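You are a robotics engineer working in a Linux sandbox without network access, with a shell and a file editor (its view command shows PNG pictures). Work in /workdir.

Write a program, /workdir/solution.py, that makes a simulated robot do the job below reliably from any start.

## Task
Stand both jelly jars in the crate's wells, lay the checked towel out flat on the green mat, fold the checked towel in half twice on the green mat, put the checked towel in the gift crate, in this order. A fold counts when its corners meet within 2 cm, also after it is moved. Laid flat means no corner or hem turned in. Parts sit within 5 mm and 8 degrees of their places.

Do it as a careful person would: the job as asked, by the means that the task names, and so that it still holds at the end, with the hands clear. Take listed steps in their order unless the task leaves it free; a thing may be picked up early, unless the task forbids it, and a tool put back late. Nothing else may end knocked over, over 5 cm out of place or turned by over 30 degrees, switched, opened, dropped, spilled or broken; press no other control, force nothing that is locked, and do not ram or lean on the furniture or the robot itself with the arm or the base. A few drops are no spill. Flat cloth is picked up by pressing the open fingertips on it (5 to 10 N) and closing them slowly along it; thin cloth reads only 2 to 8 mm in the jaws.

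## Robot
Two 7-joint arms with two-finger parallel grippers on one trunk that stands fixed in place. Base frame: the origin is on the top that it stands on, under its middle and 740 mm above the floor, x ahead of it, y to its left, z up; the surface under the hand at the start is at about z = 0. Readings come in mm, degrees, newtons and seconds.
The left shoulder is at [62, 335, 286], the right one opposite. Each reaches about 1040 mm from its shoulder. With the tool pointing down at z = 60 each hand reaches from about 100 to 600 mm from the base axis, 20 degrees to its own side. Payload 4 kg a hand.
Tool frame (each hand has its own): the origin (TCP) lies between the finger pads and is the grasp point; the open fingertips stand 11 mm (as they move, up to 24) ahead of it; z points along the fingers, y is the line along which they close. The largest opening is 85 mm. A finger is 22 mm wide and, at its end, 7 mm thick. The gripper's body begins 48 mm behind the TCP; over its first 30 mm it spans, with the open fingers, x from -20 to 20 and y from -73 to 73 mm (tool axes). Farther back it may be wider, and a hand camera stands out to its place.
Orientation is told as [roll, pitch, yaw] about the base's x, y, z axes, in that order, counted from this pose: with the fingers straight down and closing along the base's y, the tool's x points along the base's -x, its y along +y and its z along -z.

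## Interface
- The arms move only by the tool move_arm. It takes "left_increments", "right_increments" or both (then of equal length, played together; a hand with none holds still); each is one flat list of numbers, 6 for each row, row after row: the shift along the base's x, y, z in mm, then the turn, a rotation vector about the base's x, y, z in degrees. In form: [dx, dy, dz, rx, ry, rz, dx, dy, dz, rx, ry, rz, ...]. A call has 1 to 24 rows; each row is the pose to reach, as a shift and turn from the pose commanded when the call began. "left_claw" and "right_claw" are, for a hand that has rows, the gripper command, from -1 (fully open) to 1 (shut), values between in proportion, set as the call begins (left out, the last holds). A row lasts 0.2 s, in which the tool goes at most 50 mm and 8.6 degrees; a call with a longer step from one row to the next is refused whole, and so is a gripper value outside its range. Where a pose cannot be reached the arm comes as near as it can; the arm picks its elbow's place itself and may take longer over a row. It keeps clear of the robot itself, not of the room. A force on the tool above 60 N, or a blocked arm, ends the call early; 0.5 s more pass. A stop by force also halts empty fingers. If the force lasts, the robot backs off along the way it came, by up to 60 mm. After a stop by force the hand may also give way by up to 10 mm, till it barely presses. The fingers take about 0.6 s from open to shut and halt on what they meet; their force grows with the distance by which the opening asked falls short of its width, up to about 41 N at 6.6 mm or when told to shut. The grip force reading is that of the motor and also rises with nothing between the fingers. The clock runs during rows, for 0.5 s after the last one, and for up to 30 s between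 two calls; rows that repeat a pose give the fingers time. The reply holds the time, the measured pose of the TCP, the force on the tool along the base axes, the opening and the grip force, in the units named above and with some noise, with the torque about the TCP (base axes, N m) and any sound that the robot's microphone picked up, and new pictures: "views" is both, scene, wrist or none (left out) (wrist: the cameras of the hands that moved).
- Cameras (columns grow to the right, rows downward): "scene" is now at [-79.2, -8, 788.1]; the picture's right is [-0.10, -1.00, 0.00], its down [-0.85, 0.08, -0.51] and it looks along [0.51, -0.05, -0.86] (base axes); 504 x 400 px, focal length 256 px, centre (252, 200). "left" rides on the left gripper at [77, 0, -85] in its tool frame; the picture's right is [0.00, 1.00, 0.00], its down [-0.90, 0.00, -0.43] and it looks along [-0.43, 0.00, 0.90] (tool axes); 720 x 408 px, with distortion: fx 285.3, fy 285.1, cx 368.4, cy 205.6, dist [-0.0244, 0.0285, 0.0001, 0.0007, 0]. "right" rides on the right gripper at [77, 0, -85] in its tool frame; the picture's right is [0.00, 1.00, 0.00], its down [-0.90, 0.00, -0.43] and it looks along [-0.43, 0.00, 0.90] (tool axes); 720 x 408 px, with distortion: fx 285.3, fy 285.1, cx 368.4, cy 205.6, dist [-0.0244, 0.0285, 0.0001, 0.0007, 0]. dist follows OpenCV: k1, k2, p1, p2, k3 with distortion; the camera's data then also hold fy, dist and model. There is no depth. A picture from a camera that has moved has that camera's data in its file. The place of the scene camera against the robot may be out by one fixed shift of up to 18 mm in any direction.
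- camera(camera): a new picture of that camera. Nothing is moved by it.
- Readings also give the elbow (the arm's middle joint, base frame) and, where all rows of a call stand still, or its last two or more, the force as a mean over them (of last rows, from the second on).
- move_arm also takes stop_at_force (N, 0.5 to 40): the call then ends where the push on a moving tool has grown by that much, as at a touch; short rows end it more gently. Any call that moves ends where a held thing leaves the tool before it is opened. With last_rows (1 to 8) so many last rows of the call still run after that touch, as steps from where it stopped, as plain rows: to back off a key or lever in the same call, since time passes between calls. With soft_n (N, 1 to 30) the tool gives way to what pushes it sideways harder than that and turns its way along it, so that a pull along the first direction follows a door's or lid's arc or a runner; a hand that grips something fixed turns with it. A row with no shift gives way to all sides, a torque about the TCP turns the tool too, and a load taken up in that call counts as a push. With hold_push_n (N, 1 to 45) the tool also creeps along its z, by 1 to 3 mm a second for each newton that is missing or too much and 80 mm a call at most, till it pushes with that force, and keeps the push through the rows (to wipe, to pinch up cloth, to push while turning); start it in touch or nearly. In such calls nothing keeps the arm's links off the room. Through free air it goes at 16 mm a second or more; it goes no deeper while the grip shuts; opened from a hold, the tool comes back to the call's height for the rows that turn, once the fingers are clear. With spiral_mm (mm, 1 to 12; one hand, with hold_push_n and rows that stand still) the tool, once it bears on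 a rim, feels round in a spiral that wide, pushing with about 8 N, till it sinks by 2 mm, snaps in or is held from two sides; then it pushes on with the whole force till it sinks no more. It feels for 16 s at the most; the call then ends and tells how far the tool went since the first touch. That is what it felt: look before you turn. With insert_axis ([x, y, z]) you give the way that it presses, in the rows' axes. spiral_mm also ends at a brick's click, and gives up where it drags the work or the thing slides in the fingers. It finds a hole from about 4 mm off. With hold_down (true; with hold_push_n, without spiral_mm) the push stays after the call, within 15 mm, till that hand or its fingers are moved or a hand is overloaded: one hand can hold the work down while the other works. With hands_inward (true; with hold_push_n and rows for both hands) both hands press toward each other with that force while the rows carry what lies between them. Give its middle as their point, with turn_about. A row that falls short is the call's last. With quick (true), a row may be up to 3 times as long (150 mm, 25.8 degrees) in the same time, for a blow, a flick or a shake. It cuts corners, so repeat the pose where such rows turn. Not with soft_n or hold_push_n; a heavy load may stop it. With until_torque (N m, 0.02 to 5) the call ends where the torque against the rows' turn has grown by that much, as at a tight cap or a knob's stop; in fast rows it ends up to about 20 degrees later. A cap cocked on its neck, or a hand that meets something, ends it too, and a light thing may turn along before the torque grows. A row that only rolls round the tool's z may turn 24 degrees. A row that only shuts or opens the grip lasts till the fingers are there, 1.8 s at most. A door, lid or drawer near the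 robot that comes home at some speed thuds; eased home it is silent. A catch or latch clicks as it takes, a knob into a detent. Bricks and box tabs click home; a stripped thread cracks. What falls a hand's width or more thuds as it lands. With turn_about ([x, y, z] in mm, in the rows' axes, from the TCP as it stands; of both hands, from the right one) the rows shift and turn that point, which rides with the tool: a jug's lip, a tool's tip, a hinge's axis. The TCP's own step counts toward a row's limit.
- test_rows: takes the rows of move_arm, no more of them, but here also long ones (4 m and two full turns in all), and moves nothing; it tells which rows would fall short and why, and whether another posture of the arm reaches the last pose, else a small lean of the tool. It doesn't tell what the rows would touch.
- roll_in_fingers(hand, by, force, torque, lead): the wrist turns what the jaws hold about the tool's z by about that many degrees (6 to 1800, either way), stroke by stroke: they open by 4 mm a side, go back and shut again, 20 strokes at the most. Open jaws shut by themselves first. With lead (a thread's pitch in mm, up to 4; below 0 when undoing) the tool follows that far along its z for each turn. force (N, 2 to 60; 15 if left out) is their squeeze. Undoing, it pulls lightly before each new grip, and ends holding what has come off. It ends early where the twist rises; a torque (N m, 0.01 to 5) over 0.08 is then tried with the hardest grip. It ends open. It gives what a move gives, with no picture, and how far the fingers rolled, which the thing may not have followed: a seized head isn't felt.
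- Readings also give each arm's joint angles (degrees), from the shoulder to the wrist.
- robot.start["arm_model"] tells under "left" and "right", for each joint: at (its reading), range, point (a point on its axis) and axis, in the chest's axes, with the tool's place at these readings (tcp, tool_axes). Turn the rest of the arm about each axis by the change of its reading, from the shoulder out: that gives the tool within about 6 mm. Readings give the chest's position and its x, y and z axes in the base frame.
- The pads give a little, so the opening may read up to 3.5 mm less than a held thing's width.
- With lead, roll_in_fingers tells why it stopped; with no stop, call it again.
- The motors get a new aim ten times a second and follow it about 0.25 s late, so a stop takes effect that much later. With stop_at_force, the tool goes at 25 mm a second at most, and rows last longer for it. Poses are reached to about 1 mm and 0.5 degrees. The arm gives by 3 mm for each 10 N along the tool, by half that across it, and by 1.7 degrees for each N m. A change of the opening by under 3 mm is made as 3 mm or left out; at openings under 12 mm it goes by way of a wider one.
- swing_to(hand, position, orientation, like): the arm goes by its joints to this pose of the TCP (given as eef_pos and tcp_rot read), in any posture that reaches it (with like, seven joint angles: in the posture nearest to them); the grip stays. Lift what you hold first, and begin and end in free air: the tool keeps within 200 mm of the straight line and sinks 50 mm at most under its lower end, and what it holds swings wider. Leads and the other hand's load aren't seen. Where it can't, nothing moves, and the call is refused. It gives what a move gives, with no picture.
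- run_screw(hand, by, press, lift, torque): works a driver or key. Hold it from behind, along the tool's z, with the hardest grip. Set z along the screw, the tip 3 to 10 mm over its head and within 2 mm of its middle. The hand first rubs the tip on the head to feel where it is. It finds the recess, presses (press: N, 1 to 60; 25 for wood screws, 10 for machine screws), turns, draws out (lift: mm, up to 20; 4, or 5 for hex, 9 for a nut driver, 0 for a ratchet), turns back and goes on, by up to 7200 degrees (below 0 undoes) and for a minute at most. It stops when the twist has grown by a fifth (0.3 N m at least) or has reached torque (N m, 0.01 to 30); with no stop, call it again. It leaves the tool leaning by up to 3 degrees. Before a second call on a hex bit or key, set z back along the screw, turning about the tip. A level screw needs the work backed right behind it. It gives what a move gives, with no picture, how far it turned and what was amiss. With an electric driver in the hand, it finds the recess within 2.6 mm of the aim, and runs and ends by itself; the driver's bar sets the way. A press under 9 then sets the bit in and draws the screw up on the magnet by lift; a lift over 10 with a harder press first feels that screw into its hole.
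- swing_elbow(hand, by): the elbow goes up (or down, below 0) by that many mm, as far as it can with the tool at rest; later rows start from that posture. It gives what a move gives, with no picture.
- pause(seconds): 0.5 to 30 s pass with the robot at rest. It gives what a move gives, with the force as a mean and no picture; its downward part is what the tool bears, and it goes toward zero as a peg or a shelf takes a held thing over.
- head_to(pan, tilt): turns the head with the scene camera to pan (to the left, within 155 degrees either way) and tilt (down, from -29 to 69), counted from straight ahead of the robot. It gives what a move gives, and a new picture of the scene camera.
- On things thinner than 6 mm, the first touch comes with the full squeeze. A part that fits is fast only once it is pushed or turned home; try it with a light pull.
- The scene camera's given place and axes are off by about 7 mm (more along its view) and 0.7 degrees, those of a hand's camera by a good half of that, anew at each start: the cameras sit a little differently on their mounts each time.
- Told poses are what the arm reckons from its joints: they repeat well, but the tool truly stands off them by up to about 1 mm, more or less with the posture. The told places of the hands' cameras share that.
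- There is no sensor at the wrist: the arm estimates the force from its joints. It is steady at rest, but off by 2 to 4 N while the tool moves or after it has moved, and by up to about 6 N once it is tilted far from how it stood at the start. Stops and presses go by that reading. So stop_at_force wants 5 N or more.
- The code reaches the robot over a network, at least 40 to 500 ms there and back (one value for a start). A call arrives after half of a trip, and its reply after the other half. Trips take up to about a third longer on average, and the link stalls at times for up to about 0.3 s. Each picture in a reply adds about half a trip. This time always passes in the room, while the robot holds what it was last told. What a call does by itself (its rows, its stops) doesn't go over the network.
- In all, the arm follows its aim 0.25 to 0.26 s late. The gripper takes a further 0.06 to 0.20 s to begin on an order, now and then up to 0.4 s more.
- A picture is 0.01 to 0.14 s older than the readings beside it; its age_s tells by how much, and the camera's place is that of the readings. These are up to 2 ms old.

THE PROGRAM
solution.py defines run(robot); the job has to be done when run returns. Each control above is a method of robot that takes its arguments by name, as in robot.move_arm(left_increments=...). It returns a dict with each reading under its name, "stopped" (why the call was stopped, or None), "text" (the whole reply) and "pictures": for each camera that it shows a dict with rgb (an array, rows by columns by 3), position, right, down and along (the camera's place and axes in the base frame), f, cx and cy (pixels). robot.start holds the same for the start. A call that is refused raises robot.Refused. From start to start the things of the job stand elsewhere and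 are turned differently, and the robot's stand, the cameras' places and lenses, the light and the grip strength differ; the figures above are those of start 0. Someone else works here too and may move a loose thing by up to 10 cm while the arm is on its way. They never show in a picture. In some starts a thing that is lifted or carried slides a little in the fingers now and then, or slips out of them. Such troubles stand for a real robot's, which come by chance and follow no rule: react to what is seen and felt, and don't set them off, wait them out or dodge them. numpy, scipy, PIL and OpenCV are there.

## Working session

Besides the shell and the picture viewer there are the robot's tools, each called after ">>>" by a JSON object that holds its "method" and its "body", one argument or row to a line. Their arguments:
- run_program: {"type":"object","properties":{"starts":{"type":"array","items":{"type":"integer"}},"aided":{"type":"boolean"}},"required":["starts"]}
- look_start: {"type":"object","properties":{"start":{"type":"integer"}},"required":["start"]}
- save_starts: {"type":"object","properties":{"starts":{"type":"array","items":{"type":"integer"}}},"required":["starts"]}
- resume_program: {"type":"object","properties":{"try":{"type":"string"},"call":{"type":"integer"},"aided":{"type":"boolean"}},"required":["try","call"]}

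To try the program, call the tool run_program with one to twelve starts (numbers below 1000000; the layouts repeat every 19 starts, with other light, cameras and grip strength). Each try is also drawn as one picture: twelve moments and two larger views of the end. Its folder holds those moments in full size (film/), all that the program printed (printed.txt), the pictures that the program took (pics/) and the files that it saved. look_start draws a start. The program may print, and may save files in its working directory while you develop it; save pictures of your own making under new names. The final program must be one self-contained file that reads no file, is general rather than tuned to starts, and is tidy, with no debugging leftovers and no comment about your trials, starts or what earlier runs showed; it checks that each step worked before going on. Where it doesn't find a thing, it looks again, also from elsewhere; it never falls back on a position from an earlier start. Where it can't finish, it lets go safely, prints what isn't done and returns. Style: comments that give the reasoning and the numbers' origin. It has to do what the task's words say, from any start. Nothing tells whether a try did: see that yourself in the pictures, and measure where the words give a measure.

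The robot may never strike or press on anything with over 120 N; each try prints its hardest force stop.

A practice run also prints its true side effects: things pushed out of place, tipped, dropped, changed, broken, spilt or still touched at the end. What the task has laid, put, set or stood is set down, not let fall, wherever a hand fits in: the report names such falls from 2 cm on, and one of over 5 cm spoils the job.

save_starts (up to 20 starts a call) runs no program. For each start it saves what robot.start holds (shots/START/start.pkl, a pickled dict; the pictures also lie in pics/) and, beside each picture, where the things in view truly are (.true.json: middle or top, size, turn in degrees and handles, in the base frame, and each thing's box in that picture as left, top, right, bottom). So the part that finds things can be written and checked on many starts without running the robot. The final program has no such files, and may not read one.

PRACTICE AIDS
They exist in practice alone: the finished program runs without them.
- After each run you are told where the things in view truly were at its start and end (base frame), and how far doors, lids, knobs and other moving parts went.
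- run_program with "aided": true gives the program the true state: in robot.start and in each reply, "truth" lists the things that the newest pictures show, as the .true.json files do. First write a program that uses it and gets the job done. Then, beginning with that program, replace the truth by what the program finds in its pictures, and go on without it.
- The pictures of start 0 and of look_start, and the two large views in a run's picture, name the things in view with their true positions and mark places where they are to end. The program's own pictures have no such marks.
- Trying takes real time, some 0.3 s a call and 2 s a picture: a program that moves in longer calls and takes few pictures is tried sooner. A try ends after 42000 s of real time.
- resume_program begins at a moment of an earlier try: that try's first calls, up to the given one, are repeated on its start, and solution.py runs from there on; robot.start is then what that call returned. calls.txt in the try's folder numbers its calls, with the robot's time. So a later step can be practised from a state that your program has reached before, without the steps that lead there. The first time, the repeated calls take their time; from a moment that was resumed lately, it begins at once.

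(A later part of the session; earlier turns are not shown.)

```bash
cd /workdir; cat src/00_head.py src/10_view.py src/15_kinds.py
```

```text
"""Stand two jars in the crate's wells, spread the towel on the mat, fold it twice
and lay it in the crate. Lengths are in mm, angles in degrees, all in the base frame."""

import itertools

import cv2
import numpy as np
from scipy import ndimage
from scipy.optimize import least_squares
from scipy.spatial.transform import Rotation


class Box:
    """A kind of rectangular thing: its size, and the mix in which it stands out
    from the grey table by at least twice `contrast`."""

    def __init__(self, size, height, mix, contrast):
        self.size, self.height, self.mix, self.contrast = np.array(size), height, mix, contrast


WORK_AREA = ((0, -750), (800, 600))
FINGER_SHADOWS = [np.array([
    (232, 242), (278, 242), (278, 305), (232, 400), (505, 400), (452, 305), (452, 242), (498, 242),
    (545, 305), (600, 322), (720, 385), (720, 408), (0, 408), (0, 385), (130, 322), (185, 305)])]
LABEL_RADIUS, LID_RADIUS = 21.0, 25.5

PERIOD = 36.0

HEM_PHASE = 13.7
TOWEL_LONG, TOWEL_SHORT = 436.0, 297.0

HANDS = ("left", "right")
SIDE = {"left": 1, "right": -1}
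FINGERS_DOWN = np.diag([-1.0, 1, -1])
FINGER = 23.0
WRIST = 310.0
CAMERA = np.array([77.0, 0, -85])
CAMERA_TILT = 25.5
NEAREST, FARTHEST = 272.0, 700.0
OPEN = 85.0
TRAVEL = 140.0

JAR_RADIUS, JAR_HEIGHT, JAR_GRASP = 28.0, 82.0, 41.0
CRATE_FLOOR = 5.0
WELLS = np.array([(136.5, -67), (136.5, 67)])
BAY_MIDDLE, BAY_SIZE = np.array([-34.0, 0]), np.array([267.0, 196])


class Setback(Exception):
    """A step did not come off; the message says what was seen or felt."""

# ---------------------------------------------------------------- pictures

def unit(v):
    v = np.asarray(v, float)
    return v / (np.linalg.norm(v, axis=-1, keepdims=True) + 1e-12)


def heading(degrees):
    return np.array([np.cos(np.radians(degrees)), np.sin(np.radians(degrees))])


def bearing(v):
    return np.degrees(np.arctan2(v[1], v[0]))


def left_of(v):
    return np.asarray(v)[..., ::-1] * [-1, 1]


def dist(a, b):
    return np.linalg.norm(np.subtract(a, b), axis=-1)


def at_height(xy, z):
    xy = np.asarray(xy, float)
    return np.concatenate([xy, np.broadcast_to(z, xy.shape[:-1])[..., None]], -1)


def placed(pose, local):
    """Table points from points in the frame of a thing at pose (x, y, turn)."""
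    along = heading(pose[2])
    return pose[:2] + np.asarray(local, float) @ [along, left_of(along)]


def local_to(pose, xy):
    along = heading(pose[2])
    return (np.asarray(xy, float) - pose[:2]) @ np.array([along, left_of(along)]).T


def wrapped(degrees, middle=0):
    return (degrees - middle + 180) % 360 - 180 + middle


def disc(radius):
    return cv2.getStructuringElement(cv2.MORPH_ELLIPSE, (2 * int(radius) + 1,) * 2)


def blur(image, sigma):
    return cv2.GaussianBlur(np.asarray(image, np.float32), (0, 0), sigma)


class View:
    """A picture and its camera. Colours are compared as logarithms of channel
    ratios, which shadows and exposure leave alone."""

    def __init__(self, picture, camera, mount=np.zeros(6)):
        self.camera = camera
        self.told_place = np.array(picture["position"], float)
        self.told_axes = np.array([picture[k] for k in ("right", "down", "along")], float)
        self.focal = np.array([picture["f"], picture.get("fy", picture["f"])])
        self.centre = np.array([picture["cx"], picture["cy"]])
        self.lens = list(picture.get("dist", [0.0] * 5))
        self.rgb = np.asarray(picture["rgb"], np.float32)
        self.clear = np.ones(self.rgb.shape[:2], np.float32)
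        if camera != "scene":
            for finger in FINGER_SHADOWS:
                cv2.fillPoly(self.clear, [finger], 0.0)
        self.set_mount(mount)

    def set_mount(self, mount):
        """Correct the told pose by a shift (mm) and turn (degrees) in camera axes."""
        self.place = self.told_place + mount[:3] @ self.told_axes
        self.axes = Rotation.from_rotvec(mount[3:], degrees=True).as_matrix() @ self.told_axes

    def pixels(self, points):
        ray = (points - self.place) @ self.axes.T
        x, y = np.moveaxis(ray[..., :2] / np.maximum(ray[..., 2:], 1.0), -1, 0)
        k1, k2, p1, p2, k3 = self.lens
        r = np.minimum(x * x + y * y, 4.0)
        radial = 1 + r * (k1 + r * (k2 + r * k3))
        return self.centre + self.focal * np.stack(
            [x * radial + 2 * p1 * x * y + p2 * (r + 2 * x * x),
             y * radial + 2 * p2 * x * y + p1 * (r + 2 * y * y)], -1)

    def sample(self, points):
        """The colours at a 2-D array of base points, and which of them are in sight."""
        uv = self.pixels(points).astype(np.float32)
        rgb = cv2.remap(self.rgb, uv, None, cv2.INTER_LINEAR, borderMode=cv2.BORDER_REPLICATE)
        return rgb, cv2.remap(self.clear, uv, None, cv2.INTER_LINEAR) > 0.99


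def log_ratio(rgb, over, under):
    # The offset keeps the grain of dark pixels from looking like colour.
    return np.log((rgb[..., over] + 6) / (rgb[..., under] + 6))


def share(rgb, mix):
    """A mix of the channels relative to the brightness."""
    return rgb @ np.float32(mix) / (rgb.mean(-1) + 6)


class Plan:
    """A view redrawn as seen from straight above on the plane at height z;
    columns run along x and rows along y."""

    def __init__(self, view, low, high, z, step):
        self.low, self.step = np.array(low, float), step
        xs, ys = (np.arange(a, b, step) for a, b in zip(low, high))
        self.xy = np.stack(np.meshgrid(xs, ys), -1)
        self.rgb, self.seen = view.sample(at_height(self.xy, z))

    def read(self, image, xy):
        index = (np.asarray(xy) - self.low) / self.step
        flat = ndimage.map_coordinates(np.asarray(image, np.float32),
                                       index.reshape(-1, 2).T[::-1], order=1)
        return flat.reshape(index.shape[:-1])

    def inside(self, pose, size):
        return (np.abs(local_to(pose, self.xy)) < np.asarray(size) / 2).all(-1)


# ---------------------------------------------------------------- mat, crate and jars

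def find_box(view, kind):
    """The rough pose of the mat or the crate: a patch of its size and colour
    with another colour all round it. None if there is none in the picture."""
    plan = Plan(view, *WORK_AREA, kind.height / 2, 5.0)
    tone = share(plan.rgb, kind.mix)
    vote = np.where(plan.seen, np.clip(tone / kind.contrast - 1, -1, 1), 0)
    reach = np.arange(-70, 71) * plan.step
    grid = np.stack(np.meshgrid(reach, reach), -1)
    best, pose = 0.8, None
    for turn in range(-45, 46, 5):
        out = np.abs(grid @ np.array([heading(turn), left_of(heading(turn))]).T) - kind.size / 2
        patch, border = out.max(-1) < 0, np.abs(out.max(-1) - 20) < 12
        score = cv2.filter2D(vote, -1, patch / patch.sum() - border / border.sum(),
                             borderType=cv2.BORDER_CONSTANT)
        if score.max() > best:
            best, pose = score.max(), np.r_[plan.xy.reshape(-1, 2)[score.argmax()], turn]
    return pose


def box_outline(kind):
    """Points along a box's upper outer edge in its own frame, and their outward normals."""
    points, normals = [], []
    for normal in np.array([[1.0, 0], [0, 1], [-1, 0], [0, -1]]):
        half = np.abs(left_of(normal)) @ kind.size / 2 - 12
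        run = np.arange(-half, half, 8.0)[:, None]
        points += list(normal * kind.size / 2 + run * left_of(normal))
        normals += [normal] * len(run)
    return np.array(points), np.array(normals)


def find_steps(view, mix, points, outward, z, reach, least):
    """How far along `outward` from each point a mix of the channels drops most
    steeply, and whether it drops there by the share `least` of the brightness."""
    offsets = np.arange(-reach - 4, reach + 4.1, 0.5)
    rgb, seen = view.sample(at_height(points[:, None] + offsets[:, None] * outward[:, None], z))
    level = ndimage.gaussian_filter1d(rgb @ np.float32(mix), 2, axis=1)
    drop = level[:, :-10] - level[:, 10:]
    # The centre of the slope, unlike its peak, stays put in a grainy picture.
    slope = np.maximum(-np.gradient(level, axis=1), 0) ** 2
    slope *= np.abs(np.arange(len(offsets)) - 5 - drop.argmax(1)[:, None]) <= 6
    good = seen.all(1) & (drop.max(1) > least * rgb.mean((1, 2)))
    return slope @ offsets / (slope.sum(1) + 1e-9), good


def fit_boxes(views, boxes, mounts=None):
    """Refine the poses in `boxes` (kind: pose) on their outlines in the views and,
    if `mounts` is given, the hand cameras' mounting errors with them: seen from
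    opposite sides, a mounting error shifts an outline in opposite directions.
    Returns for each box how many points fit to a pixel, in the direction that has fewer."""
    kinds, cameras = list(boxes), list(mounts or {})

    def unpack(x):
        for i, kind in enumerate(kinds):
            boxes[kind] = x[3 * i:3 * i + 3].copy()
        for camera, mount in zip(cameras, x[3 * len(kinds):].reshape(-1, 6)):
            mounts[camera] = mount.copy()
        for view in views:
            if view.camera in cameras:
                view.set_mount(mounts[view.camera])

    def misfits(x):
        unpack(x)
        return [((view.pixels(at_height(placed(boxes[kind], local), z)) - found) * across).sum(-1)
                for view, kind, local, z, found, across in edges]

    def residuals(x):
        # The cameras are told to within about 4 mm and 0.4 degrees.
        prior = x[3 * len(kinds):].reshape(-1, 6) / [3, 3, 5, 0.4, 0.4, 0.4]
        misfit = np.concatenate(misfits(x))
        return np.r_[misfit / (1 + (misfit / slack) ** 2) ** 0.35, prior.ravel()]

    x = np.concatenate([boxes[k] for k in kinds] + [mounts[c] for c in cameras])
    for reach, slack in ((22, 4.0), (8, 1.0), (4, 0.5)):
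        edges = []
        for view, kind in itertools.product(views, kinds):
            local, normals = box_outline(kind)
            points = placed(boxes[kind], local)
            outward = placed(boxes[kind], normals) - boxes[kind][:2]
            # Where the camera sees a wall from outside, the outline is that wall's foot.
            z = kind.height * (((view.place[:2] - points) * outward).sum(1) < 0)
            shift, good = find_steps(view, kind.mix, points, outward, z[:, None], reach, kind.contrast)
            found = points + shift[:, None] * outward
            uv = view.pixels(at_height(found, z))
            across = left_of(unit(view.pixels(at_height(found + left_of(outward), z)) - uv))
            edges.append((view, kind, local[good], z[good], uv[good], across[good]))
        if sum(len(edge[2]) for edge in edges) < 20:
            return dict.fromkeys(kinds, 0)
        x = least_squares(residuals, x, x_scale="jac", max_nfev=15).x
    fitting = {kind: np.zeros(2) for kind in kinds}
    for (_, kind, local, *_), misfit in zip(edges, misfits(x)):
        fitting[kind] += (np.abs(local[np.abs(misfit) < 1]) == kind.size / 2).sum(0)
    return {kind: counts.min() for kind, counts in fitting.items()}


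def find_lids(view, low, high, z):
    """The centres of the jar lids at height z: a white label in a gold ring. Glare
    can bleach part of the ring, and there the white ends at the lid's edge instead."""
    plan = Plan(view, low, high, z, 2.0)
    yellow = share(plan.rgb, (0.5, 0.5, -1))
    x, y = np.meshgrid(*[np.arange(-15, 16) * plan.step] * 2)
    radius, sector = np.hypot(x, y), (np.arctan2(y, x) / np.pi * 4) // 1 % 8
    gold = []
    for k in range(8):
        ring = (sector == k) & (radius > LABEL_RADIUS) & (radius < LID_RADIUS)
        label = (sector == k) & (np.abs(radius - LABEL_RADIUS + 6) < 3)
        gold.append(cv2.filter2D(yellow, -1, ring / ring.sum() - label / label.sum()))
    gold = np.sort(gold, 0)
    score = np.minimum(gold, 0.4).mean(0) * (gold[0] > -0.1)
    score *= cv2.erode(plan.seen.astype(np.uint8), disc(13))
    spokes = heading(np.arange(0, 360, 7.5)).T
    nudges = np.stack(np.meshgrid(*[np.arange(-6, 6.1, 0.25)] * 2), -1).reshape(-1, 1, 2)
    lids = []
    for centre in plan.xy[(score > 0.12) & (score == cv2.dilate(score, disc(15)))]:
        for _ in range(2):
            start = centre + (LABEL_RADIUS + 2) * spokes
            shift, good = find_steps(view, (-0.2, 0, 1), start, spokes, z, 5, 0.1)
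            radii = dist(start + shift[:, None] * spokes, centre + nudges)
            off = np.minimum(np.abs(radii - LABEL_RADIUS), np.abs(radii - LID_RADIUS) + 0.2)
            best = (np.minimum(off, 1.5) ** 2 * good).sum(1).argmin()
            centre = centre + nudges[best, 0]
        if (good & (off[best] < 1.2)).mean() > 0.65 and all(dist(centre, c) > 30 for c in lids):
            lids.append(centre)
    return lids


MAT = Box((390.0, 540.0), 2.0, (-0.6, 1, -0.4), 0.1)
CRATE = Box((347.0, 208.0), 40.0, (1, 0, -1), 0.3)
```

```bash
cd /workdir; cat src/20_towel.py
```

```text
# ---------------------------------------------------------------- the towel

class Towel:
    """The towel's outline in one view, and which stretches of it are hems."""

    STEP = 2.0  # spacing of the outline's points

    def __init__(self, view, centre, z, keep_out=()):
        plan = self.plan = Plan(view, np.subtract(centre, (400, 420)), np.add(centre, (400, 420)),
                                z, 1.25)
        self.dye = blur(log_ratio(plan.rgb, 0, 2), 0.8)
        self.mask = self.segment(keep_out)
        self.area = self.mask.sum() * plan.step ** 2
        if self.area > 0:
            self.trace()

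    def segment(self, keep_out):
        """The dark checks show as dots of dye that nothing else on the table has.
        All three shades are equally bright in the red channel, so the region is
        grown from the dots up to the strongest edge in that channel."""
        plan, px = self.plan, 1 / self.plan.step
        free = plan.seen.copy()
        for pose, size in keep_out:
            free &= ~plan.inside(pose, size)
        yellow = blur(log_ratio(plan.rgb, 1, 2), 2 * px)
        dots = cv2.morphologyEx(yellow, cv2.MORPH_TOPHAT, disc(15 * px)) > 0.25
        dots &= free & (log_ratio(plan.rgb, 0, 1) > 0.2) & (plan.rgb[..., 0] > 60)
        dots = cv2.morphologyEx(dots.astype(np.uint8), cv2.MORPH_OPEN, disc(2 * px))
        groups, count = ndimage.label(ndimage.distance_transform_edt(1 - dots) < 24 * px)
        if dots.sum() < 600 * px * px:
            return np.zeros_like(free)
        sizes = [ndimage.label(dots * (groups == k + 1))[1] for k in range(count)]
        dots = dots * (groups == np.argmax(sizes) + 1)
        away = ndimage.distance_transform_edt(1 - dots) * plan.step
        red = blur(plan.rgb[..., 0], 1)
        bright = red / (blur(red * dots, 20 * px) / (blur(dots, 20 * px) + 1e-6) + 1)
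        # Overexposed orange turns yellow-green, but the mat is far darker.
        green = (blur(share(plan.rgb, MAT.mix), 1) > MAT.contrast) & (bright < 0.75)
        grey = (away > 35) & (away < 80) & free & ~green
        cast = np.percentile(self.dye[grey], 30) if grey.sum() > 500 else 0.0
        warm = (self.dye > cast + 0.3) & (bright > 0.7) & (away < 28) & ~green & free
        cool = (self.dye < cast + 0.08) & (bright < 0.9)
        seeds = np.zeros(free.shape, np.int32)
        seeds[cv2.erode((green | cool | (bright < 0.4)).astype(np.uint8), disc(1)) > 0] = 1
        seeds[away > 34] = 1
        seeds[cv2.erode(warm.astype(np.uint8), disc(2)) > 0] = 2
        # What is out of sight seeds neither side, and its black border lets nothing through.
        relief = np.repeat((red * free).astype(np.uint8)[..., None], 3, -1)
        grown = (cv2.watershed(relief, seeds * free) == 2) & free
        grown = cv2.morphologyEx(grown.astype(np.uint8), cv2.MORPH_CLOSE, disc(3))
        parts, count = ndimage.label(cv2.morphologyEx(grown, cv2.MORPH_OPEN, disc(2)))
        if count == 0:
            return np.zeros_like(free)
        return ndimage.binary_fill_holes(parts == np.bincount(parts.ravel())[1:].argmax() + 1)

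    def trace(self):
        plan = self.plan
        contour = max(cv2.findContours(self.mask.astype(np.uint8), cv2.RETR_EXTERNAL,
                                       cv2.CHAIN_APPROX_NONE)[0], key=len)
        if cv2.contourArea(contour, True) < 0:
            contour = contour[::-1]
        line = ndimage.gaussian_filter1d(plan.low + contour[:, 0] * plan.step, 1.5, 0, mode="wrap")
        along = np.r_[0, np.cumsum(dist(line, np.roll(line, -1, 0)))]
        even = np.arange(0, along[-1], self.STEP)
        line = np.stack([np.interp(even, along[:-1], c, period=along[-1]) for c in line.T], -1)
        self.tangent = unit(np.roll(line, -6, 0) - np.roll(line, 6, 0))
        inward = left_of(self.tangent)
        # The mask ends one pixel short of the edge.
        self.line = line - plan.step * inward
        self.cut = plan.read(plan.seen, self.line - 5 * inward) < 0.5

        # Beside a hem the stripes run parallel to the outline, and a dyed stripe
        # begins right at the hem or half a period in. Folds cut the checks anywhere.
        depth = np.arange(3, 3 + PERIOD, 1.5)
        strip = np.minimum(plan.read(self.dye, self.line[:, None] + depth[:, None] * inward[:, None]), 1.6)
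        strip -= strip.mean(1, keepdims=True)
        span = int(PERIOD / self.STEP)
        wave = ndimage.uniform_filter1d(strip @ np.exp(-2j * np.pi * depth / PERIOD), span, mode="wrap")
        power = ndimage.uniform_filter1d((strip ** 2).sum(1), span, mode="wrap")
        wave *= np.exp(2j * np.pi * HEM_PHASE / PERIOD) / np.sqrt(power * len(depth) / 2 + 1e-6)
        self.wave = wave
        self.hem = np.where(self.cut, 0, wave.real - 0.5 * np.sign(wave.real) * np.minimum(
            np.abs(wave.imag), 2 * np.abs(wave.real)))

    def stretch(self, index, start, end):
        """Indices of the outline from `start` to `end` mm past a point (before it if negative)."""
        steps = np.arange(abs(start), abs(end), self.STEP) / self.STEP
        return (index + np.sign(end) * steps).astype(int) % len(self.line)

    def tips(self):
        """The places where the outline turns outward sharply."""
        line = self.line
        back, on = unit(np.roll(line, 12, 0) - line), unit(np.roll(line, -12, 0) - line)
        turn = np.degrees(np.arctan2((left_of(-back) * on).sum(1), (-back * on).sum(1)))
        peaks = (turn > 35) & (turn == ndimage.maximum_filter1d(turn, 35, mode="wrap"))
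        found = [self.tip_at(i) for i in np.flatnonzero(peaks) if not self.cut[i]]
        found.sort(key=lambda tip: -tip.quality)
        return [tip for i, tip in enumerate(found)
                if all(dist(tip.point, better.point) > 30 for better in found[:i])]

    def tip_at(self, index):
        """A tip is a corner of the towel where two hems meet at a right angle. The
        hems are also tried further out, past a curled or turned-in end."""
        point = self.line[index]
        near = self.plan.xy[self.mask]
        tip = Tip(point, unit(near[dist(near, point) < 55].mean(0) - point))
        for start, end, worth in ((10, 64, 1.0), (35, 95, 0.8), (60, 120, 0.6)):
            sides = [self.stretch(index, sign * start, sign * end) for sign in (1, -1)]
            lines = [fit_line(self.line[side]) for side in sides]
            hems = np.array([direction for _, direction in lines])
            hemlike = min(abs(self.hem[side[7:]].mean()) for side in sides)
            if hemlike < 0.55 or left_of(hems[0]) @ hems[1] < np.cos(np.radians(20)):
                continue
            corner = crossing(*lines)
            gap = dist(self.line, corner).min()
            quality = worth * np.clip((40 - gap) / 34, 0, 1)
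            if quality > tip.quality:
                tip = Tip(corner, unit(hems.sum(0)), hems, quality, gap)
        return tip

    def hem_ends(self):
        """Points 16 mm short of where a hem leaves the outline; gaps of 20 mm are bridged."""
        found = []
        for sign in (1, -1):
            hem = ndimage.maximum_filter1d(sign * self.hem > 0.55, 11, mode="wrap")
            hem = ndimage.minimum_filter1d(hem, 11 + 16, mode="wrap")
            found += [Tip(self.line[i], left_of(self.tangent[i]))
                      for i in np.flatnonzero(hem != np.roll(hem, 1))]
        return found

    def hem_between(self, a, b):
        """How much of the straight way from a to b has a hem beside it."""
        along = unit(b - a)
        local = (self.line - a) @ np.array([along, left_of(along)]).T
        beside = (local[:, 0] > 0) & (local[:, 0] < dist(a, b)) & (np.abs(local[:, 1]) < 35)
        beside &= np.abs(self.tangent @ along) > 0.9
        return abs(self.hem[beside & (np.abs(self.hem) > 0.55)].sum()) * self.STEP

    def quad(self):
        """The corners of the four straight sides that fit the outline best, in the
        order near right, far right, far left, near left."""
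        corners = cv2.boxPoints(cv2.minAreaRect(self.line.astype(np.float32))).astype(float)
        middle = corners.mean(0)
        corners = np.array(sorted(corners, key=lambda c: bearing(c - middle)))
        for band in (25, 8):
            lines = []
            for a, b in zip(corners, np.roll(corners, -1, 0)):
                along = unit(b - a)
                local = (self.line - a) @ np.array([along, left_of(along)]).T
                side = (np.abs(local[:, 1]) < band) & (self.tangent @ along > 0.8)
                lines.append(fit_line(self.line[side]) if side.sum() > 10 else (a, along))
            corners = np.array([crossing(lines[i - 1], lines[i]) for i in range(4)])
        return corners

    def halfway(self, a, b, inset):
        """The point `inset` inside the side from corner a to corner b that halves the cloth.
        The checks are centred on the towel, so it is on the nearest edge of a stripe,
        even where a ruffled end makes the outline's middle a few mm out."""
        along = unit(b - a)
        point = (a + b) / 2 + 25 * left_of(along)
        run, band = np.arange(-PERIOD, PERIOD, 1.0), np.arange(-9, 9, 2.0)
        strip = self.plan.read(self.dye, point + run[:, None, None] * along + band[:, None] * left_of(along))
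        strip = np.minimum(strip, 1.6).mean(1)
        dyed = np.angle((strip - strip.mean()) @ np.exp(2j * np.pi * run / PERIOD)) * PERIOD / (2 * np.pi)
        return self.inside_edge(point + (dyed % (PERIOD / 2) - PERIOD / 4) * along, left_of(along), inset)

    def inside_edge(self, point, inward, inset):
        """The point, moved along `inward` to lie `inset` inside the outline a finger's width around."""
        local = local_to(np.r_[point, bearing(inward)], self.line)
        edge = (np.abs(local[:, 1]) < 14) & (np.abs(local[:, 0]) < 60)
        if not edge.any():
            raise Setback("the towel's edge is not straight")
        return point + (np.percentile(local[edge, 0], 25) + inset) * inward

    def depth(self, xy):
        """How far inside the outline a point lies."""
        return cv2.pointPolygonTest(self.line.astype(np.float32), tuple(map(float, xy)), True)


class Tip:
    """A point of the outline; `quality` runs from 0 for a mere fold to 1 for a
    corner of the towel that lies flat, and `gap` is how much of a corner is missing."""

    def __init__(self, point, inward, hems=(), quality=0.0, gap=0.0):
        self.point, self.inward, self.hems, self.quality, self.gap = point, inward, hems, quality, gap

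    def hem_towards(self, other):
        """The hem that runs from this corner to another point, if one does."""
        along = unit(other.point - self.point)
        return next((hem for hem in self.hems if hem @ along > np.cos(np.radians(20))), None)


def fit_line(points):
    """A point on the line through the points and its direction, from first to last."""
    fit = cv2.fitLine(points.astype(np.float32), cv2.DIST_L1, 0, 0.01, 0.01).ravel().astype(float)
    return fit[2:], fit[:2] * (1 if fit[:2] @ (points[-1] - points[0]) >= 0 else -1)


def crossing(first, second):
    (a, u), (b, v) = first, second
    return a + u * ((b - a) @ left_of(v)) / (u @ left_of(v) + 1e-9)


def ranked_pairs(towel):
    """Pairs of places to hold the towel up by, the most promising first.

    Held by two corners of a hem it hangs flat. Held by one corner and a point
    on one of its hems, that corner's other hem hangs straight and offers two
    corners next time. Held by any two far points, it trails a corner. A hem
    that is not in sight all the way may have a flap on it, which stays draped over it."""
    pairs = []
    for a, b in itertools.combinations(towel.tips() + towel.hem_ends(), 2):
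        span = dist(a.point, b.point)
        if span < 150:
            continue
        ends = [p.quality * (p.hem_towards(q) is not None) for p, q in ((a, b), (b, a))]
        if span > TOWEL_LONG + 25:
            ends = [0, 0]
        whole = [abs(span - side) < 35 for side in (TOWEL_LONG, TOWEL_SHORT)]
        uncovered = min(towel.hem_between(a.point, b.point) / (0.85 * span - 25), 1) ** 2
        worth = 400 * max(ends) + min(ends) * (700 if whole[0] else 500 if whole[1] else 100)
        score = span * (0.4 + 0.8 * uncovered) + worth * (0.3 + 0.7 * uncovered)
        pairs.append((score, a, b))
    return sorted(pairs, key=lambda pair: -pair[0])
```

```bash
cd /workdir; cat src/30_arms.py src/40_bench.py
```

```text
# ---------------------------------------------------------------- moving the arms

def hand_pose(xy, z, yaw, lean=(0, 0)):
    """A pose is the place of the shut fingertips, the hand's yaw, and how far the
    wrist leans from upright towards x and y. The fingers close across the yaw's heading."""
    return np.array([xy[0], xy[1], z, yaw, lean[0], lean[1]], float)


def shifted(pose, by=(0, 0), z=None):
    return hand_pose(pose[:2] + by, pose[2] if z is None else z, pose[3], pose[4:])


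def tool_frame(pose):
    lean = Rotation.from_rotvec([-pose[5], pose[4], 0], degrees=True)
    axes = (lean * Rotation.from_euler("z", pose[3], degrees=True)).as_matrix() @ FINGERS_DOWN
    return pose[:3] - FINGER * axes[:, 2], axes


def camera_pose(xy, z, yaw, pitch):
    """The pose that puts a hand's camera at a place; at CAMERA_TILT it looks straight down."""
    pose = hand_pose((0, 0), 0, yaw, pitch * heading(yaw))
    tcp, axes = tool_frame(pose)
    pose[:3] = np.r_[xy, z] - tcp - axes @ CAMERA
    return pose


def wrist_offset(hand, pose):
    """The way from the shoulder to the wrist, whose length the elbow limits."""
    lean = np.radians(np.hypot(*pose[4:]))
    up = np.r_[np.sin(lean) * unit(pose[4:]), np.cos(lean)]
    return pose[:3] + (FINGER + WRIST) * up - (62, 335 * SIDE[hand], 286)


def in_reach(hand, pose, margin=6):
    span = np.linalg.norm(wrist_offset(hand, pose))
    return NEAREST + margin < span < FARTHEST - margin


def leaned_into_reach(hand, pose):
    pose = pose.copy()
    while not in_reach(hand, pose, 0) and np.hypot(*pose[4:]) < 55:
        offset = wrist_offset(hand, pose)
        step = unit(offset[:2]) * (0.5 if np.linalg.norm(offset) < 2 * NEAREST else -0.5)
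        pose[4:] += step
        if step @ offset[:2] < 0 and np.linalg.norm(offset[:2]) < 50:
            break
    return pose


def level_pose(hand, xy, z, yaw):
    """The most upright pose in reach that keeps both fingertips level, or None.
    Leaning far towards the camera's side would lower the camera onto the table."""
    for lean in sorted(range(-24 - int(z / 2.5), 46), key=abs):
        pose = hand_pose(xy, z, yaw, lean * heading(yaw))
        if in_reach(hand, pose):
            return pose
    return None


def subdivided(ways, step, turn):
    """Waypoints (hands by points by 6) with points put in between, in step for all hands."""
    points = [ways[:, 0]]
    for a, b in zip(np.moveaxis(ways[:, :-1], 1, 0), np.moveaxis(ways[:, 1:], 1, 0)):
        angle = np.abs(b[:, 3] - a[:, 3]) + dist(a[:, 4:], b[:, 4:])
        count = int(max(dist(a[:, :3], b[:, :3]).max() / step, angle.max() / turn)) + 1
        points += list(np.linspace(a, b, count + 1)[1:])
    return np.stack(points, 1)


def increments(frames, origin):
    """Rows for the robot. Turns are counted on past half a circle, so that the
    way from row to row is the short one."""
    rows, last = [], np.zeros(3)
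    for tcp, axes in frames:
        turn = Rotation.from_matrix(axes @ origin[1].T).as_rotvec(degrees=True)
        last = min(turn, turn - 360 * unit(turn), key=lambda option: dist(option, last))
        rows += [*(tcp - origin[0]), *last]
    return [float(value) for value in rows]


ELBOW_OUT = {"left": [-10, 25, -45, 90, 18, 75, 55], "right": [-45, 25, -50, 90, 22, 75, 55]}


class Arms:
    """Moves the hands along paths: a dict that gives a list of poses for each hand."""

    def __init__(self, robot):
        self.robot, self.reading = robot, robot.start

    def frame(self, hand):
        turn = Rotation.from_euler("xyz", self.reading[hand + "_tcp_rot"], degrees=True)
        return np.array(self.reading[hand + "_eef_pos"], float), turn.as_matrix() @ FINGERS_DOWN

    def pose(self, hand):
        tcp, axes = self.frame(hand)
        tip, up = tcp + FINGER * axes[:, 2], -axes[:, 2]
        lean = unit(up[:2]) * np.degrees(np.arccos(min(up[2], 1)))
        upright = Rotation.from_rotvec([lean[1], -lean[0], 0], degrees=True).apply(-axes[:, 0])
        return hand_pose(tip, tip[2], wrapped(bearing(upright), 130 * SIDE[hand]), lean)

    def width(self, hand):
        return self.reading[hand + "_grip_width"]

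    def rows(self, paths, step, turn):
        """The poses of each hand row by row, leaned where the arm needs it."""
        count = max(map(len, paths.values())) + 1
        ways = [[self.pose(hand), *path] for hand, path in paths.items()]
        ways = subdivided(np.array([way + way[-1:] * (count - len(way)) for way in ways]), step, turn)
        for hand, way in zip(paths, ways):
            way[1:] = np.reshape([leaned_into_reach(hand, pose) for pose in way[1:]], (-1, 6))
        return dict(zip(paths, subdivided(ways, step, turn)[:, 1:]))

    def can_follow(self, paths):
        step = 120
        while max(map(len, (rows := self.rows(paths, step, step / 2)).values())) > 24:
            step *= 1.3
        try:
            reply = self.robot.test_rows(**{
                hand + "_increments": increments(map(tool_frame, way), self.frame(hand))
                for hand, way in rows.items()})
        except self.robot.Refused:
            return False
        return "fall short" not in reply["text"]

    def move(self, paths, openings=None, step=45, rest=0, views=None, **options):
        """Follow the paths, at most `step` mm a row, then stand for `rest` rows. The
        openings are set at the outset. Returns False where a guarded move is stopped."""
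        rows = self.rows({hand: path or [self.pose(hand)] for hand, path in paths.items()}, step, 8.2)
        frames = {hand: [tool_frame(pose) for pose in [*way, *way[-1:].repeat(rest, 0)]]
                  for hand, way in rows.items()}
        origins = {hand: self.frame(hand) for hand in paths}
        for hand, opening in (openings or {}).items():
            options[hand + "_claw"] = 1 - 2 * opening / OPEN
        count = max(map(len, frames.values()))
        for first in range(0, count, 24):
            for hand, way in frames.items():
                options[hand + "_increments"] = increments(way[first:first + 24], origins[hand])
                origins[hand] = way[first:first + 24][-1]
            if views and first + 24 >= count:
                options["views"] = views
            self.reading = self.robot.move_arm(**options)
            if self.reading["stopped"] and not ("hold_push_n" in options and "left the tool" in self.reading["stopped"]):
                if "stop_at_force" in options:
                    return False
                raise Setback(self.reading["stopped"])
        if "hold_push_n" not in options:
            for hand, way in rows.items():
                # The first move after a press ends a few mm off in height.
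                if (np.abs(self.pose(hand) - way[-1]) > (8, 8, 15, 6, 6, 6)).any():
                    raise Setback(f"the {hand} hand fell short")
        return True

    def try_move(self, *args, **options):
        """For the way out of a setback, where a further stop is no reason to stay."""
        try:
            return self.move(*args, **options)
        except (Setback, self.robot.Refused):
            return False

    def swing(self, hand, pose):
        """Go to a pose with the elbow up and outward. Rows let it drift, in the end
        into the other arm's way or round behind the shoulder."""
        tcp, axes = tool_frame(pose)
        turn = Rotation.from_matrix(axes @ FINGERS_DOWN).as_euler("xyz", degrees=True)
        drift = np.subtract(self.reading[hand + "_joint angles"], ELBOW_OUT[hand])[:3]
        if dist(tcp, self.frame(hand)[0]) > 10 or np.abs(drift).max() > 30:
            try:
                self.reading = self.robot.swing_to(hand=hand, position=tcp.tolist(),
                                                   orientation=turn.tolist(), like=ELBOW_OUT[hand])
            except self.robot.Refused:
                self.try_move(self.over({hand: pose}))

    def over(self, poses):
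        """Paths that rise clear of jars and cloth, cross over and come down to the poses."""
        paths = {}
        for hand, pose in poses.items():
            start, end = (shifted(p, z=max(p[2], TRAVEL)) for p in (self.pose(hand), pose))
            # The turn is over before the hands come close to each other.
            paths[hand] = [start, np.r_[0.3 * start[:3] + 0.7 * end[:3], end[3:]], end, pose]
        return paths


# ---------------------------------------------------------------- looking around

class Bench:
    """What is known of the table: the poses of mat and crate and the cameras' errors."""

    def __init__(self, arms):
        self.arms = arms
        self.mounts = {hand: np.zeros(6) for hand in HANDS}
        self.boxes = {}

    @property
    def mat(self):
        return self.boxes[MAT]

    @property
    def crate(self):
        return self.boxes[CRATE]

    def view(self, camera):
        return View(self.arms.reading["pictures"][camera], camera, self.mounts.get(camera, np.zeros(6)))

    def look(self, poses):
        self.arms.move(self.arms.over(poses), dict.fromkeys(poses, OPEN), rest=1, views="wrist")
        return {hand: self.view(hand) for hand in poses}

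    def parked(self, hand):
        """A pose high over the hand's own side, out of the other one's way and sight."""
        y = self.mat[1] + 130 if MAT in self.boxes else 0
        return hand_pose((420, y + 290 * SIDE[hand]), 260, 90 * SIDE[hand])

    def park(self):
        for hand in HANDS:
            self.arms.swing(hand, self.parked(hand))

    def search(self, hand):
        """Views of a hand's half of the table from ever new places."""
        other, = set(HANDS) - {hand}
        for x, y in ((330, 280), (540, 280), (540, 40), (330, 40), (330, 480), (520, 480)):
            eye = camera_pose((x, y * SIDE[hand]), 430, 90 * SIDE[hand], 10)
            yield self.look({hand: eye, other: self.parked(other)})[hand]

    def find(self, kind, views, hand):
        """Take a box's pose from the first view in which its outline fits, looking on if need be."""
        for view in itertools.chain(views, self.search(hand)):
            if kind in self.boxes and self.refit(kind, self.boxes[kind], view):
                return
            if self.refit(kind, find_box(view, kind), view):
                return
        raise Setback("the mat or the crate is nowhere to be seen")

    def refit(self, kind, guess, view):
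        # Outline points are 8 mm apart, so this asks for 10 cm of edge in each direction.
        fresh = {kind: guess}
        if guess is None or fit_boxes([view], fresh)[kind] < 12:
            return False
        self.boxes.update(fresh)
        return True

    def survey(self):
        """Find mat and crate, then see each from the opposite side to correct the cameras."""
        views = self.look({hand: camera_pose((390, 270 * SIDE[hand]), 470, 0, 22) for hand in HANDS})
        self.find(MAT, [views["right"], views["left"]], "right")
        self.find(CRATE, [views["left"], views["right"]], "left")
        again = self.look({"left": camera_pose(self.crate[:2] + (150, 10), 380, 180, 8),
                           "right": camera_pose(self.mat[:2] + (170, -60), 380, -180, 8)})
        fitting = fit_boxes([*views.values(), *again.values()], self.boxes, self.mounts)
        note("survey", list(fitting.values()), self.mat, self.crate, self.mounts)

    def clear_of_crate(self, pose):
        """Whether fingertips, gripper body and camera stay off the crate and its jars."""
        tcp, axes = tool_frame(pose)
        hull = [(0, y, FINGER) for y in (-30, 30)] + [(0, y, -48) for y in (-73, 73)]
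        hull += [(CAMERA[0] + 15, y, CAMERA[2] + 15) for y in (-45, 0, 45)]
        points = tcp + np.array(hull) @ axes.T
        local = local_to(self.crate, points[:, :2])
        on_crate = (np.abs(local) < CRATE.size / 2 + 18).all(1) & (points[:, 2] < CRATE.height + 12)
        on_jar = (dist(local[:, None], WELLS).min(1) < JAR_RADIUS + 25) & (points[:, 2] < JAR_HEIGHT + 20)
        return not (on_crate | on_jar).any()

    def framing(self, hand, points):
        """The lowest camera pose that shows the points between the picture's top and the fingers."""
        options = []
        for turn, pitch in itertools.product((0, 90, 180), (26, 20, 12, 4, -4)):
            yaw = turn * SIDE[hand]
            local = local_to(np.array([0, 0, yaw]), points)
            low, high = local.min(0), local.max(0)
            top, bottom = np.tan(np.radians(np.array([-34, 6.5]) + CAMERA_TILT - pitch))
            height = max((high - low)[0] / (bottom - top), (high - low)[1] / 2.1, 340)
            place = placed(np.array([0, 0, yaw]), (low[0] - top * height, (low + high)[1] / 2))
            pose = camera_pose(place, height, yaw, pitch)
            cost = height + 0.4 * abs(yaw - self.arms.pose(hand)[3]) + 1.5 * (26 - pitch)
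            cramped = wrist_offset(hand, pose)[0] < 80 or not in_reach(hand, pose)
            options.append((cost + 1000 * cramped, len(options), pose))
        for _, _, pose in sorted(options):
            if self.arms.can_follow(self.arms.over({hand: pose, "left": self.parked("left")})):
                return pose
        raise Setback("no camera can be brought over the towel")

    def towel_in(self, view, centre, z):
        return Towel(view, centre, z, [(self.crate, CRATE.size + 24)])

    def look_at_towel(self, expected, z=3.0):
        """The towel, whole, where the points `expected` say or wherever else it lies."""
        elsewhere = self.search("right")
        for _ in range(8):
            if expected is None:
                view, centre = next(elsewhere, None), self.mat[:2] + (150, 0)
                if view is None:
                    break
            else:
                view = self.look({"right": self.framing("right", expected),
                                  "left": self.parked("left")})["right"]
                centre = np.mean(expected, 0)
            towel = self.towel_in(view, centre, z)
            if towel.area < 0.05 * TOWEL_LONG * TOWEL_SHORT:
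                expected = None
            elif towel.cut.any() or expected is None:
                beyond = towel.line - left_of(towel.tangent) * np.where(towel.cut, 70, 25)[:, None]
                expected = beyond
            else:
                self.park()
                return towel
        raise Setback("the towel is nowhere to be seen whole")
```

```bash
cd /workdir; cat src/60_cloth.py
```

```text
# ---------------------------------------------------------------- handling the towel

class Grip:
    """A pinch: the fingers come down `opening` apart round `centre`, in line with
    `inward`. The outer finger does the travelling, so that the rest of the towel
    stays as it lies, and the pinch ends where the inner finger came down."""

    def __init__(self, centre, inward, opening, slide=None):
        self.centre, self.inward, self.opening = centre, unit(inward), opening
        self.slide = opening / 2 if slide is None else slide
        self.point = centre + self.inward * self.slide

    def yaws(self, hand, turn=0):
        """The yaws that close along this grip and leave the wrist room to turn."""
        yaws = wrapped(bearing(self.inward) + np.array([-90, 90]), 130 * SIDE[hand])
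        return [yaw for yaw in yaws
                if all(-12 <= angle * SIDE[hand] <= 285 for angle in (yaw, yaw + turn))]


def corner_grip(corner, along, across, kind):
    a, c, angle, opening, slide = kind
    along, across = unit(along), unit(across)
    x, y = heading(angle)
    return Grip(corner + a * along + c * across, x * along + y * across, opening, slide)


def tip_grip(tip, other):
    if tip.quality < 0.3:
        return Grip(tip.point + 34 * tip.inward, tip.inward, 48)
    along, across = sorted(tip.hems, key=lambda hem: -hem @ (other.point - tip.point))
    return corner_grip(tip.point + max(tip.gap - 5, 0) * tip.inward, along, across, V["grip"])


def touching(pose, by=0.0):
    """The pose with the fingers' lower edge `by` mm over the mat."""
    return shifted(pose, z=MAT.height + by + 11 * np.sin(np.radians(np.hypot(*pose[4:]))))


def near_hem(mat):
    """Where the near hem is to lie along the mat: far enough out for the right hand
    to work beside its own arm's foot, near enough for the far hem to be on the mat."""
    return max(-125.0, 122 - mat[0])


class Lay:
    """The plan for lifting the towel by two tips and laying it out.

    Only the last lay puts it in its place on the mat. The others leave it
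    further out, where both hands can get at any part of it."""

    def __init__(self, bench, towel, tips):
        self.mat = bench.mat
        left, right = tips["left"], tips["right"]
        self.grips = {"left": tip_grip(left, right), "right": tip_grip(right, left)}
        chord = self.grips["right"].point - self.grips["left"].point
        self.span = np.linalg.norm(chord)
        self.turn = wrapped(self.mat[2] - 90 - bearing(chord))
        self.inset = np.mean([abs((self.grips[h].point - tips[h].point) @ left_of(unit(chord)))
                              for h in HANDS])
        length = dist(left.point, right.point)
        corners = [p.quality > 0.3 and p.hem_towards(q) is not None for p, q in ((left, right), (right, left))]
        self.drop = TOWEL_SHORT if length > TOWEL_SHORT + 35 else TOWEL_LONG
        side = TOWEL_LONG + TOWEL_SHORT - self.drop
        whole = all(corners) and abs(length - side) < 35
        self.widest = self.span + side - length + 20 if whole else TOWEL_LONG + 40
        self.leftmost = 215 if corners[0] or self.drop == TOWEL_SHORT else 165
        # Laid with the body trailing on the side where it lay, the held hem ends
        # the same way up as it was pinched, and unfolds when the fingers open.
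        middle = (left.point + right.point) / 2
        ahead = (towel.plan.xy[towel.mask].mean(0) - middle) @ left_of(chord) > 0
        hemmed = any(corners) or towel.hem_between(left.point, right.point) > 0.4 * length
        self.way = -1 if ahead and hemmed else 1
        self.last = whole and self.drop == TOWEL_SHORT and self.way < 0

    def options(self):
        """Pairs of pinch poses, the least awkward first."""
        options = []
        for yaws in itertools.product(*(self.grips[hand].yaws(hand, self.turn) for hand in HANDS)):
            poses = {hand: level_pose(hand, self.grips[hand].centre, 0, yaw)
                     for hand, yaw in zip(HANDS, yaws)}
            self.yaws = {hand: yaw + self.turn for hand, yaw in zip(HANDS, yaws)}
            ends = self.ends(self.span + 20)
            every = [*poses.values(), *ends.values()]
            if all(pose is not None for pose in every):
                cost = sum(np.hypot(*pose[4:]) + 0.1 * abs(abs(pose[3]) - 120) for pose in every)
                options.append((cost + 0.5 * abs(self.turn), poses))
        return options

    def held(self, x, z, span, middle=None):
        """The hands' poses with the towel held across the mat, x from its middle."""
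        if middle is None:
            middle = FOLD_MIDDLE if self.last else self.leftmost - span / 2
        return {hand: hand_pose(placed(self.mat, (x, middle + SIDE[hand] * span / 2)), z, self.yaws[hand])
                for hand in HANDS}

    def near(self):
        """Where along the mat the near edge is to come to lie."""
        return near_hem(self.mat) if self.last else (300 if self.drop == TOWEL_SHORT else 255) - self.mat[0]

    def stations(self):
        """Where along the mat the hands set out and where they end. They go further
        than the towel is long, so that its lower end is dragged straight."""
        if self.way < 0:
            return min(self.near() + self.drop + 100, 690 - self.mat[0]), self.near() + self.inset
        return 175 - self.mat[0], self.near() + self.drop - self.inset

    def hanging(self):
        return self.drop - self.inset + 35

    def lifting(self, poses):
        """Up, then over to the start, turning as one rigid pair."""
        goal = self.held(self.stations()[0], self.hanging(), self.span, FOLD_MIDDLE)
        start, end = (np.mean([pair[hand][:2] for hand in HANDS], 0) for pair in (poses, goal))
        paths = {}
        for hand, pose in poses.items():
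            paths[hand] = [shifted(pose, z=60)]
            for part in (0.25, 0.5, 0.75, 1):
                pivot = np.r_[start + part * (end - start), part * self.turn]
                paths[hand].append(hand_pose(
                    placed(pivot, pose[:2] - start), 60 + np.sin(part * np.pi / 2) * (goal[hand][2] - 60),
                    pose[3] + part * self.turn, pose[4:] * (1 - part)))
        return paths

    def ends(self, span):
        return {hand: level_pose(hand, pose[:2], 0, pose[3])
                for hand, pose in self.held(self.stations()[1], 0, span).items()}

    def laying(self, span):
        """A shallow first leg sweeps the bottom hem back as it lands, then 45 degrees
        down lay the cloth without slack."""
        start, end = self.stations()
        paths = {}
        for hand, last in self.ends(span).items():
            if last is None:
                last = leaned_into_reach(hand, self.held(end, 0, span)[hand])
            legs = ((start, self.hanging()), (start + 0.3 * (end - start), self.hanging() - 75),
                    (end - self.way * 25, 32))
            paths[hand] = [self.held(x, z, span)[hand] for x, z in legs]
            paths[hand][-1][4:] = last[4:]
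            paths[hand] += [shifted(touching(last, 20), self.way * 6 * heading(self.mat[2])),
                            touching(last, 5)]
        return paths


class Cloth:
    """Spreads, folds and stows the towel."""

    def __init__(self, bench):
        self.bench, self.arms = bench, bench.arms
        self.tried = []

    def holds(self, hands):
        return all(self.arms.width(hand) > 0.6 for hand in hands)

    def pinch(self, grips, poses):
        """Press the open fingertips on the cloth, close them, and lift a little."""
        arms = self.arms
        arms.move(arms.over({hand: shifted(pose, z=70) for hand, pose in poses.items()}),
                  {hand: grip.opening for hand, grip in grips.items()})
        missing = list(grips)
        for deeper in (0, 7):
            arms.move({hand: [shifted(touching(poses[hand], 5), deeper * grips[hand].inward)]
                       for hand in missing}, {hand: grips[hand].opening for hand in missing}, step=35)
            arms.move({hand: [arms.pose(hand)] * 4 + [shifted(arms.pose(hand), grips[hand].slide * grips[hand].inward)]
                       for hand in missing}, step=10, hold_push_n=PRESS)
            arms.move(dict.fromkeys(missing, []), dict.fromkeys(missing, 0), rest=3, hold_push_n=PRESS)
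            for _ in missing:
                # The call ends early if the cloth slips from one of the hands.
                if arms.try_move({hand: [shifted(arms.pose(hand), z=28)] for hand in missing}, step=15):
                    break
            missing = [hand for hand in grips if not self.holds([hand])]
            if not missing:
                return
        raise Setback("the fingers shut on nothing")

    def smooth_out(self, grips, turn):
        """Undo a pinch the way it was made: press down and open along the cloth."""
        arms = self.arms
        arms.move(dict.fromkeys(grips, []), rest=3, hold_push_n=PRESS - 2)
        arms.move({hand: [shifted(arms.pose(hand), placed(np.array([0, 0, turn]), -grip.slide * grip.inward))]
                   for hand, grip in grips.items()},
                  {hand: grip.opening + 6 for hand, grip in grips.items()}, step=10, rest=2,
                  hold_push_n=PRESS - 2)
        arms.move({hand: [shifted(arms.pose(hand), z=60)] for hand in grips}, step=30, views=DEV_VIEWS)

    def choose_lay(self, towel):
        """The most promising lay that the arms can follow, and the poses for its pinches."""
        options = []
        pairs = [(score, a, b) for score, a, b in ranked_pairs(towel) if not any(
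            dist(np.sort([a.point, b.point], 0), failed).max() < 25 for failed in self.tried)]
        for score, a, b in pairs[:12]:
            for pair in ((a, b), (b, a)):
                lay = Lay(self.bench, towel, dict(zip(HANDS, pair)))
                # A last lay is not repeated on the spot: the corners that it held need trailing.
                if lay.last:
                    on_the_spot = local_to(lay.mat, a.point)[0] < lay.near() + 60
                    score_here = score + (-150 if on_the_spot else 200)
                else:
                    score_here = score
                options += [(cost - score_here, lay, poses, pair) for cost, poses in lay.options()
                            if all(map(self.bench.clear_of_crate, poses.values()))]
        for cost, lay, poses, (a, b) in sorted(options, key=lambda option: option[0])[:30]:
            lay.yaws = {hand: pose[3] + lay.turn for hand, pose in poses.items()}
            pinched = {hand: shifted(pose, lay.grips[hand].point - pose[:2]) for hand, pose in poses.items()}
            ok = self.arms.can_follow(joined(self.arms.over(poses), lay.lifting(pinched), lay.laying(lay.span + 20)))
            note("option", round(-cost), a.point.round(), round(a.quality, 1), b.point.round(), round(b.quality, 1), "turn", round(lay.turn), "way", str(lay.way) + "L" * lay.last,
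                 "drop", lay.drop, "yaws", [round(p[3]) for p in poses.values()], ok)
            if ok:
                self.tried.append(np.sort([a.point, b.point], 0))
                return lay, poses
        return None, None

    def lay_out(self, towel):
        """Lift the towel by the best two tips, pull it taut and lay it out. Returns
        points round the place where it should now lie."""
        arms = self.arms
        lay, poses = self.choose_lay(towel)
        if lay is None:
            return self.drag_to_mat(towel)
        self.pinch(lay.grips, poses)
        now = {hand: arms.pose(hand) for hand in HANDS}
        lay.span = dist(now["left"][:2], now["right"][:2])
        arms.move(lay.lifting(now))
        span = lay.span
        if self.holds(HANDS):
            apart = unit(arms.pose("left")[:2] - arms.pose("right")[:2]) * max(lay.widest - span, 4) / 2
            arms.move({hand: [shifted(arms.pose(hand), SIDE[hand] * apart)] for hand in HANDS},
                      step=5, stop_at_force=TAUT, views=DEV_SCENE)
            span = dist(arms.pose("left")[:2], arms.pose("right")[:2]) - 5
        note("span", lay.span, span, lay.widest)
        if span > TOWEL_SHORT + 20:
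            lay.drop = min(lay.drop, TOWEL_SHORT)
        arms.move(lay.laying(span), step=35)
        self.smooth_out(lay.grips, lay.turn)
        self.tried.clear()
        sides = (-250, 260) if span > 300 else (-100 - span / 2, 260)
        return placed(lay.mat, [(lay.near() + x, y) for x in (-35, lay.drop + 20) for y in sides])

    def drag_to_mat(self, towel):
        """Where two hands cannot get at the towel, one draws it over the mat."""
        arms, bench = self.arms, self.bench
        goal = placed(bench.mat, (-60, 0))
        for tip in sorted(towel.tips(), key=lambda tip: dist(tip.point, goal) - 300 * tip.quality):
            grip = Grip(tip.point + 34 * tip.inward, tip.inward, 48)
            for hand in HANDS[::-1]:
                for yaw in grip.yaws(hand):
                    pose = level_pose(hand, grip.centre, 0, yaw)
                    if pose is None or not bench.clear_of_crate(pose):
                        continue
                    way = [shifted(pose, z=200), hand_pose(placed(bench.mat, (220, 0)), 380, yaw),
                           hand_pose(goal, 25, yaw)]
                    other, = set(HANDS) - {hand}
                    arms.move(arms.over({other: bench.parked(other)}))
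                    if arms.can_follow({hand: arms.over({hand: pose})[hand] + way}):
                        self.pinch({hand: grip}, {hand: pose})
                        arms.move({hand: way})
                        arms.move({hand: []}, {hand: 50}, rest=2)
                        return placed(bench.mat, [(x, y) for x in (-110, 340) for y in (-150, 150)])
        raise Setback("no part of the towel is in reach")

    def misfit(self, towel, size):
        """How far the outline is from a rectangle of this size that lies along the
        mat's sides: the worst error of a side, and the most that a corner lacks."""
        corners = towel.quad()
        sides = dist(corners, np.roll(corners, -1, 0))
        lacking = [dist(towel.line, corner).min() for corner in corners]
        note("quad", corners.round().tolist(), "sides", sides, "lacking", np.array(lacking),
             "area", round(towel.area / size[0] / size[1], 3))
        return np.abs(sides - np.tile(size, 2)).max(), max(lacking)

    def lies_flat(self, towel):
        sides, corner = self.misfit(towel, (TOWEL_SHORT, TOWEL_LONG))
        on_mat = (np.abs(local_to(self.bench.mat, towel.quad())) < MAT.size / 2 - 3).all()
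        return sides < 12 and corner < 10 and on_mat and towel.area > 0.955 * TOWEL_LONG * TOWEL_SHORT

    def spread(self, expected):
        for _ in range(V["lays"]):
            towel = self.bench.look_at_towel(expected)
            note("towel", towel)
            if self.lies_flat(towel):
                return towel
            try:
                expected = self.lay_out(towel)
            except Setback as setback:
                print("Trying the towel again:", setback)
                self.let_go()
                expected = towel.line
        raise Setback("the towel does not lie flat")

    def let_go(self):
        """Lower whatever cloth is held, open, and rise."""
        arms = self.arms
        holding = [hand for hand in HANDS if 0.6 < arms.width(hand) < 30]
        if holding:
            arms.try_move({hand: [shifted(arms.pose(hand), z=np.clip(arms.pose(hand)[2], 20, 55))] for hand in holding})
            arms.try_move(dict.fromkeys(holding, []), dict.fromkeys(holding, 45), rest=2)
        arms.try_move({hand: [shifted(arms.pose(hand), z=max(arms.pose(hand)[2], TRAVEL))] for hand in HANDS})
        self.bench.park()
```

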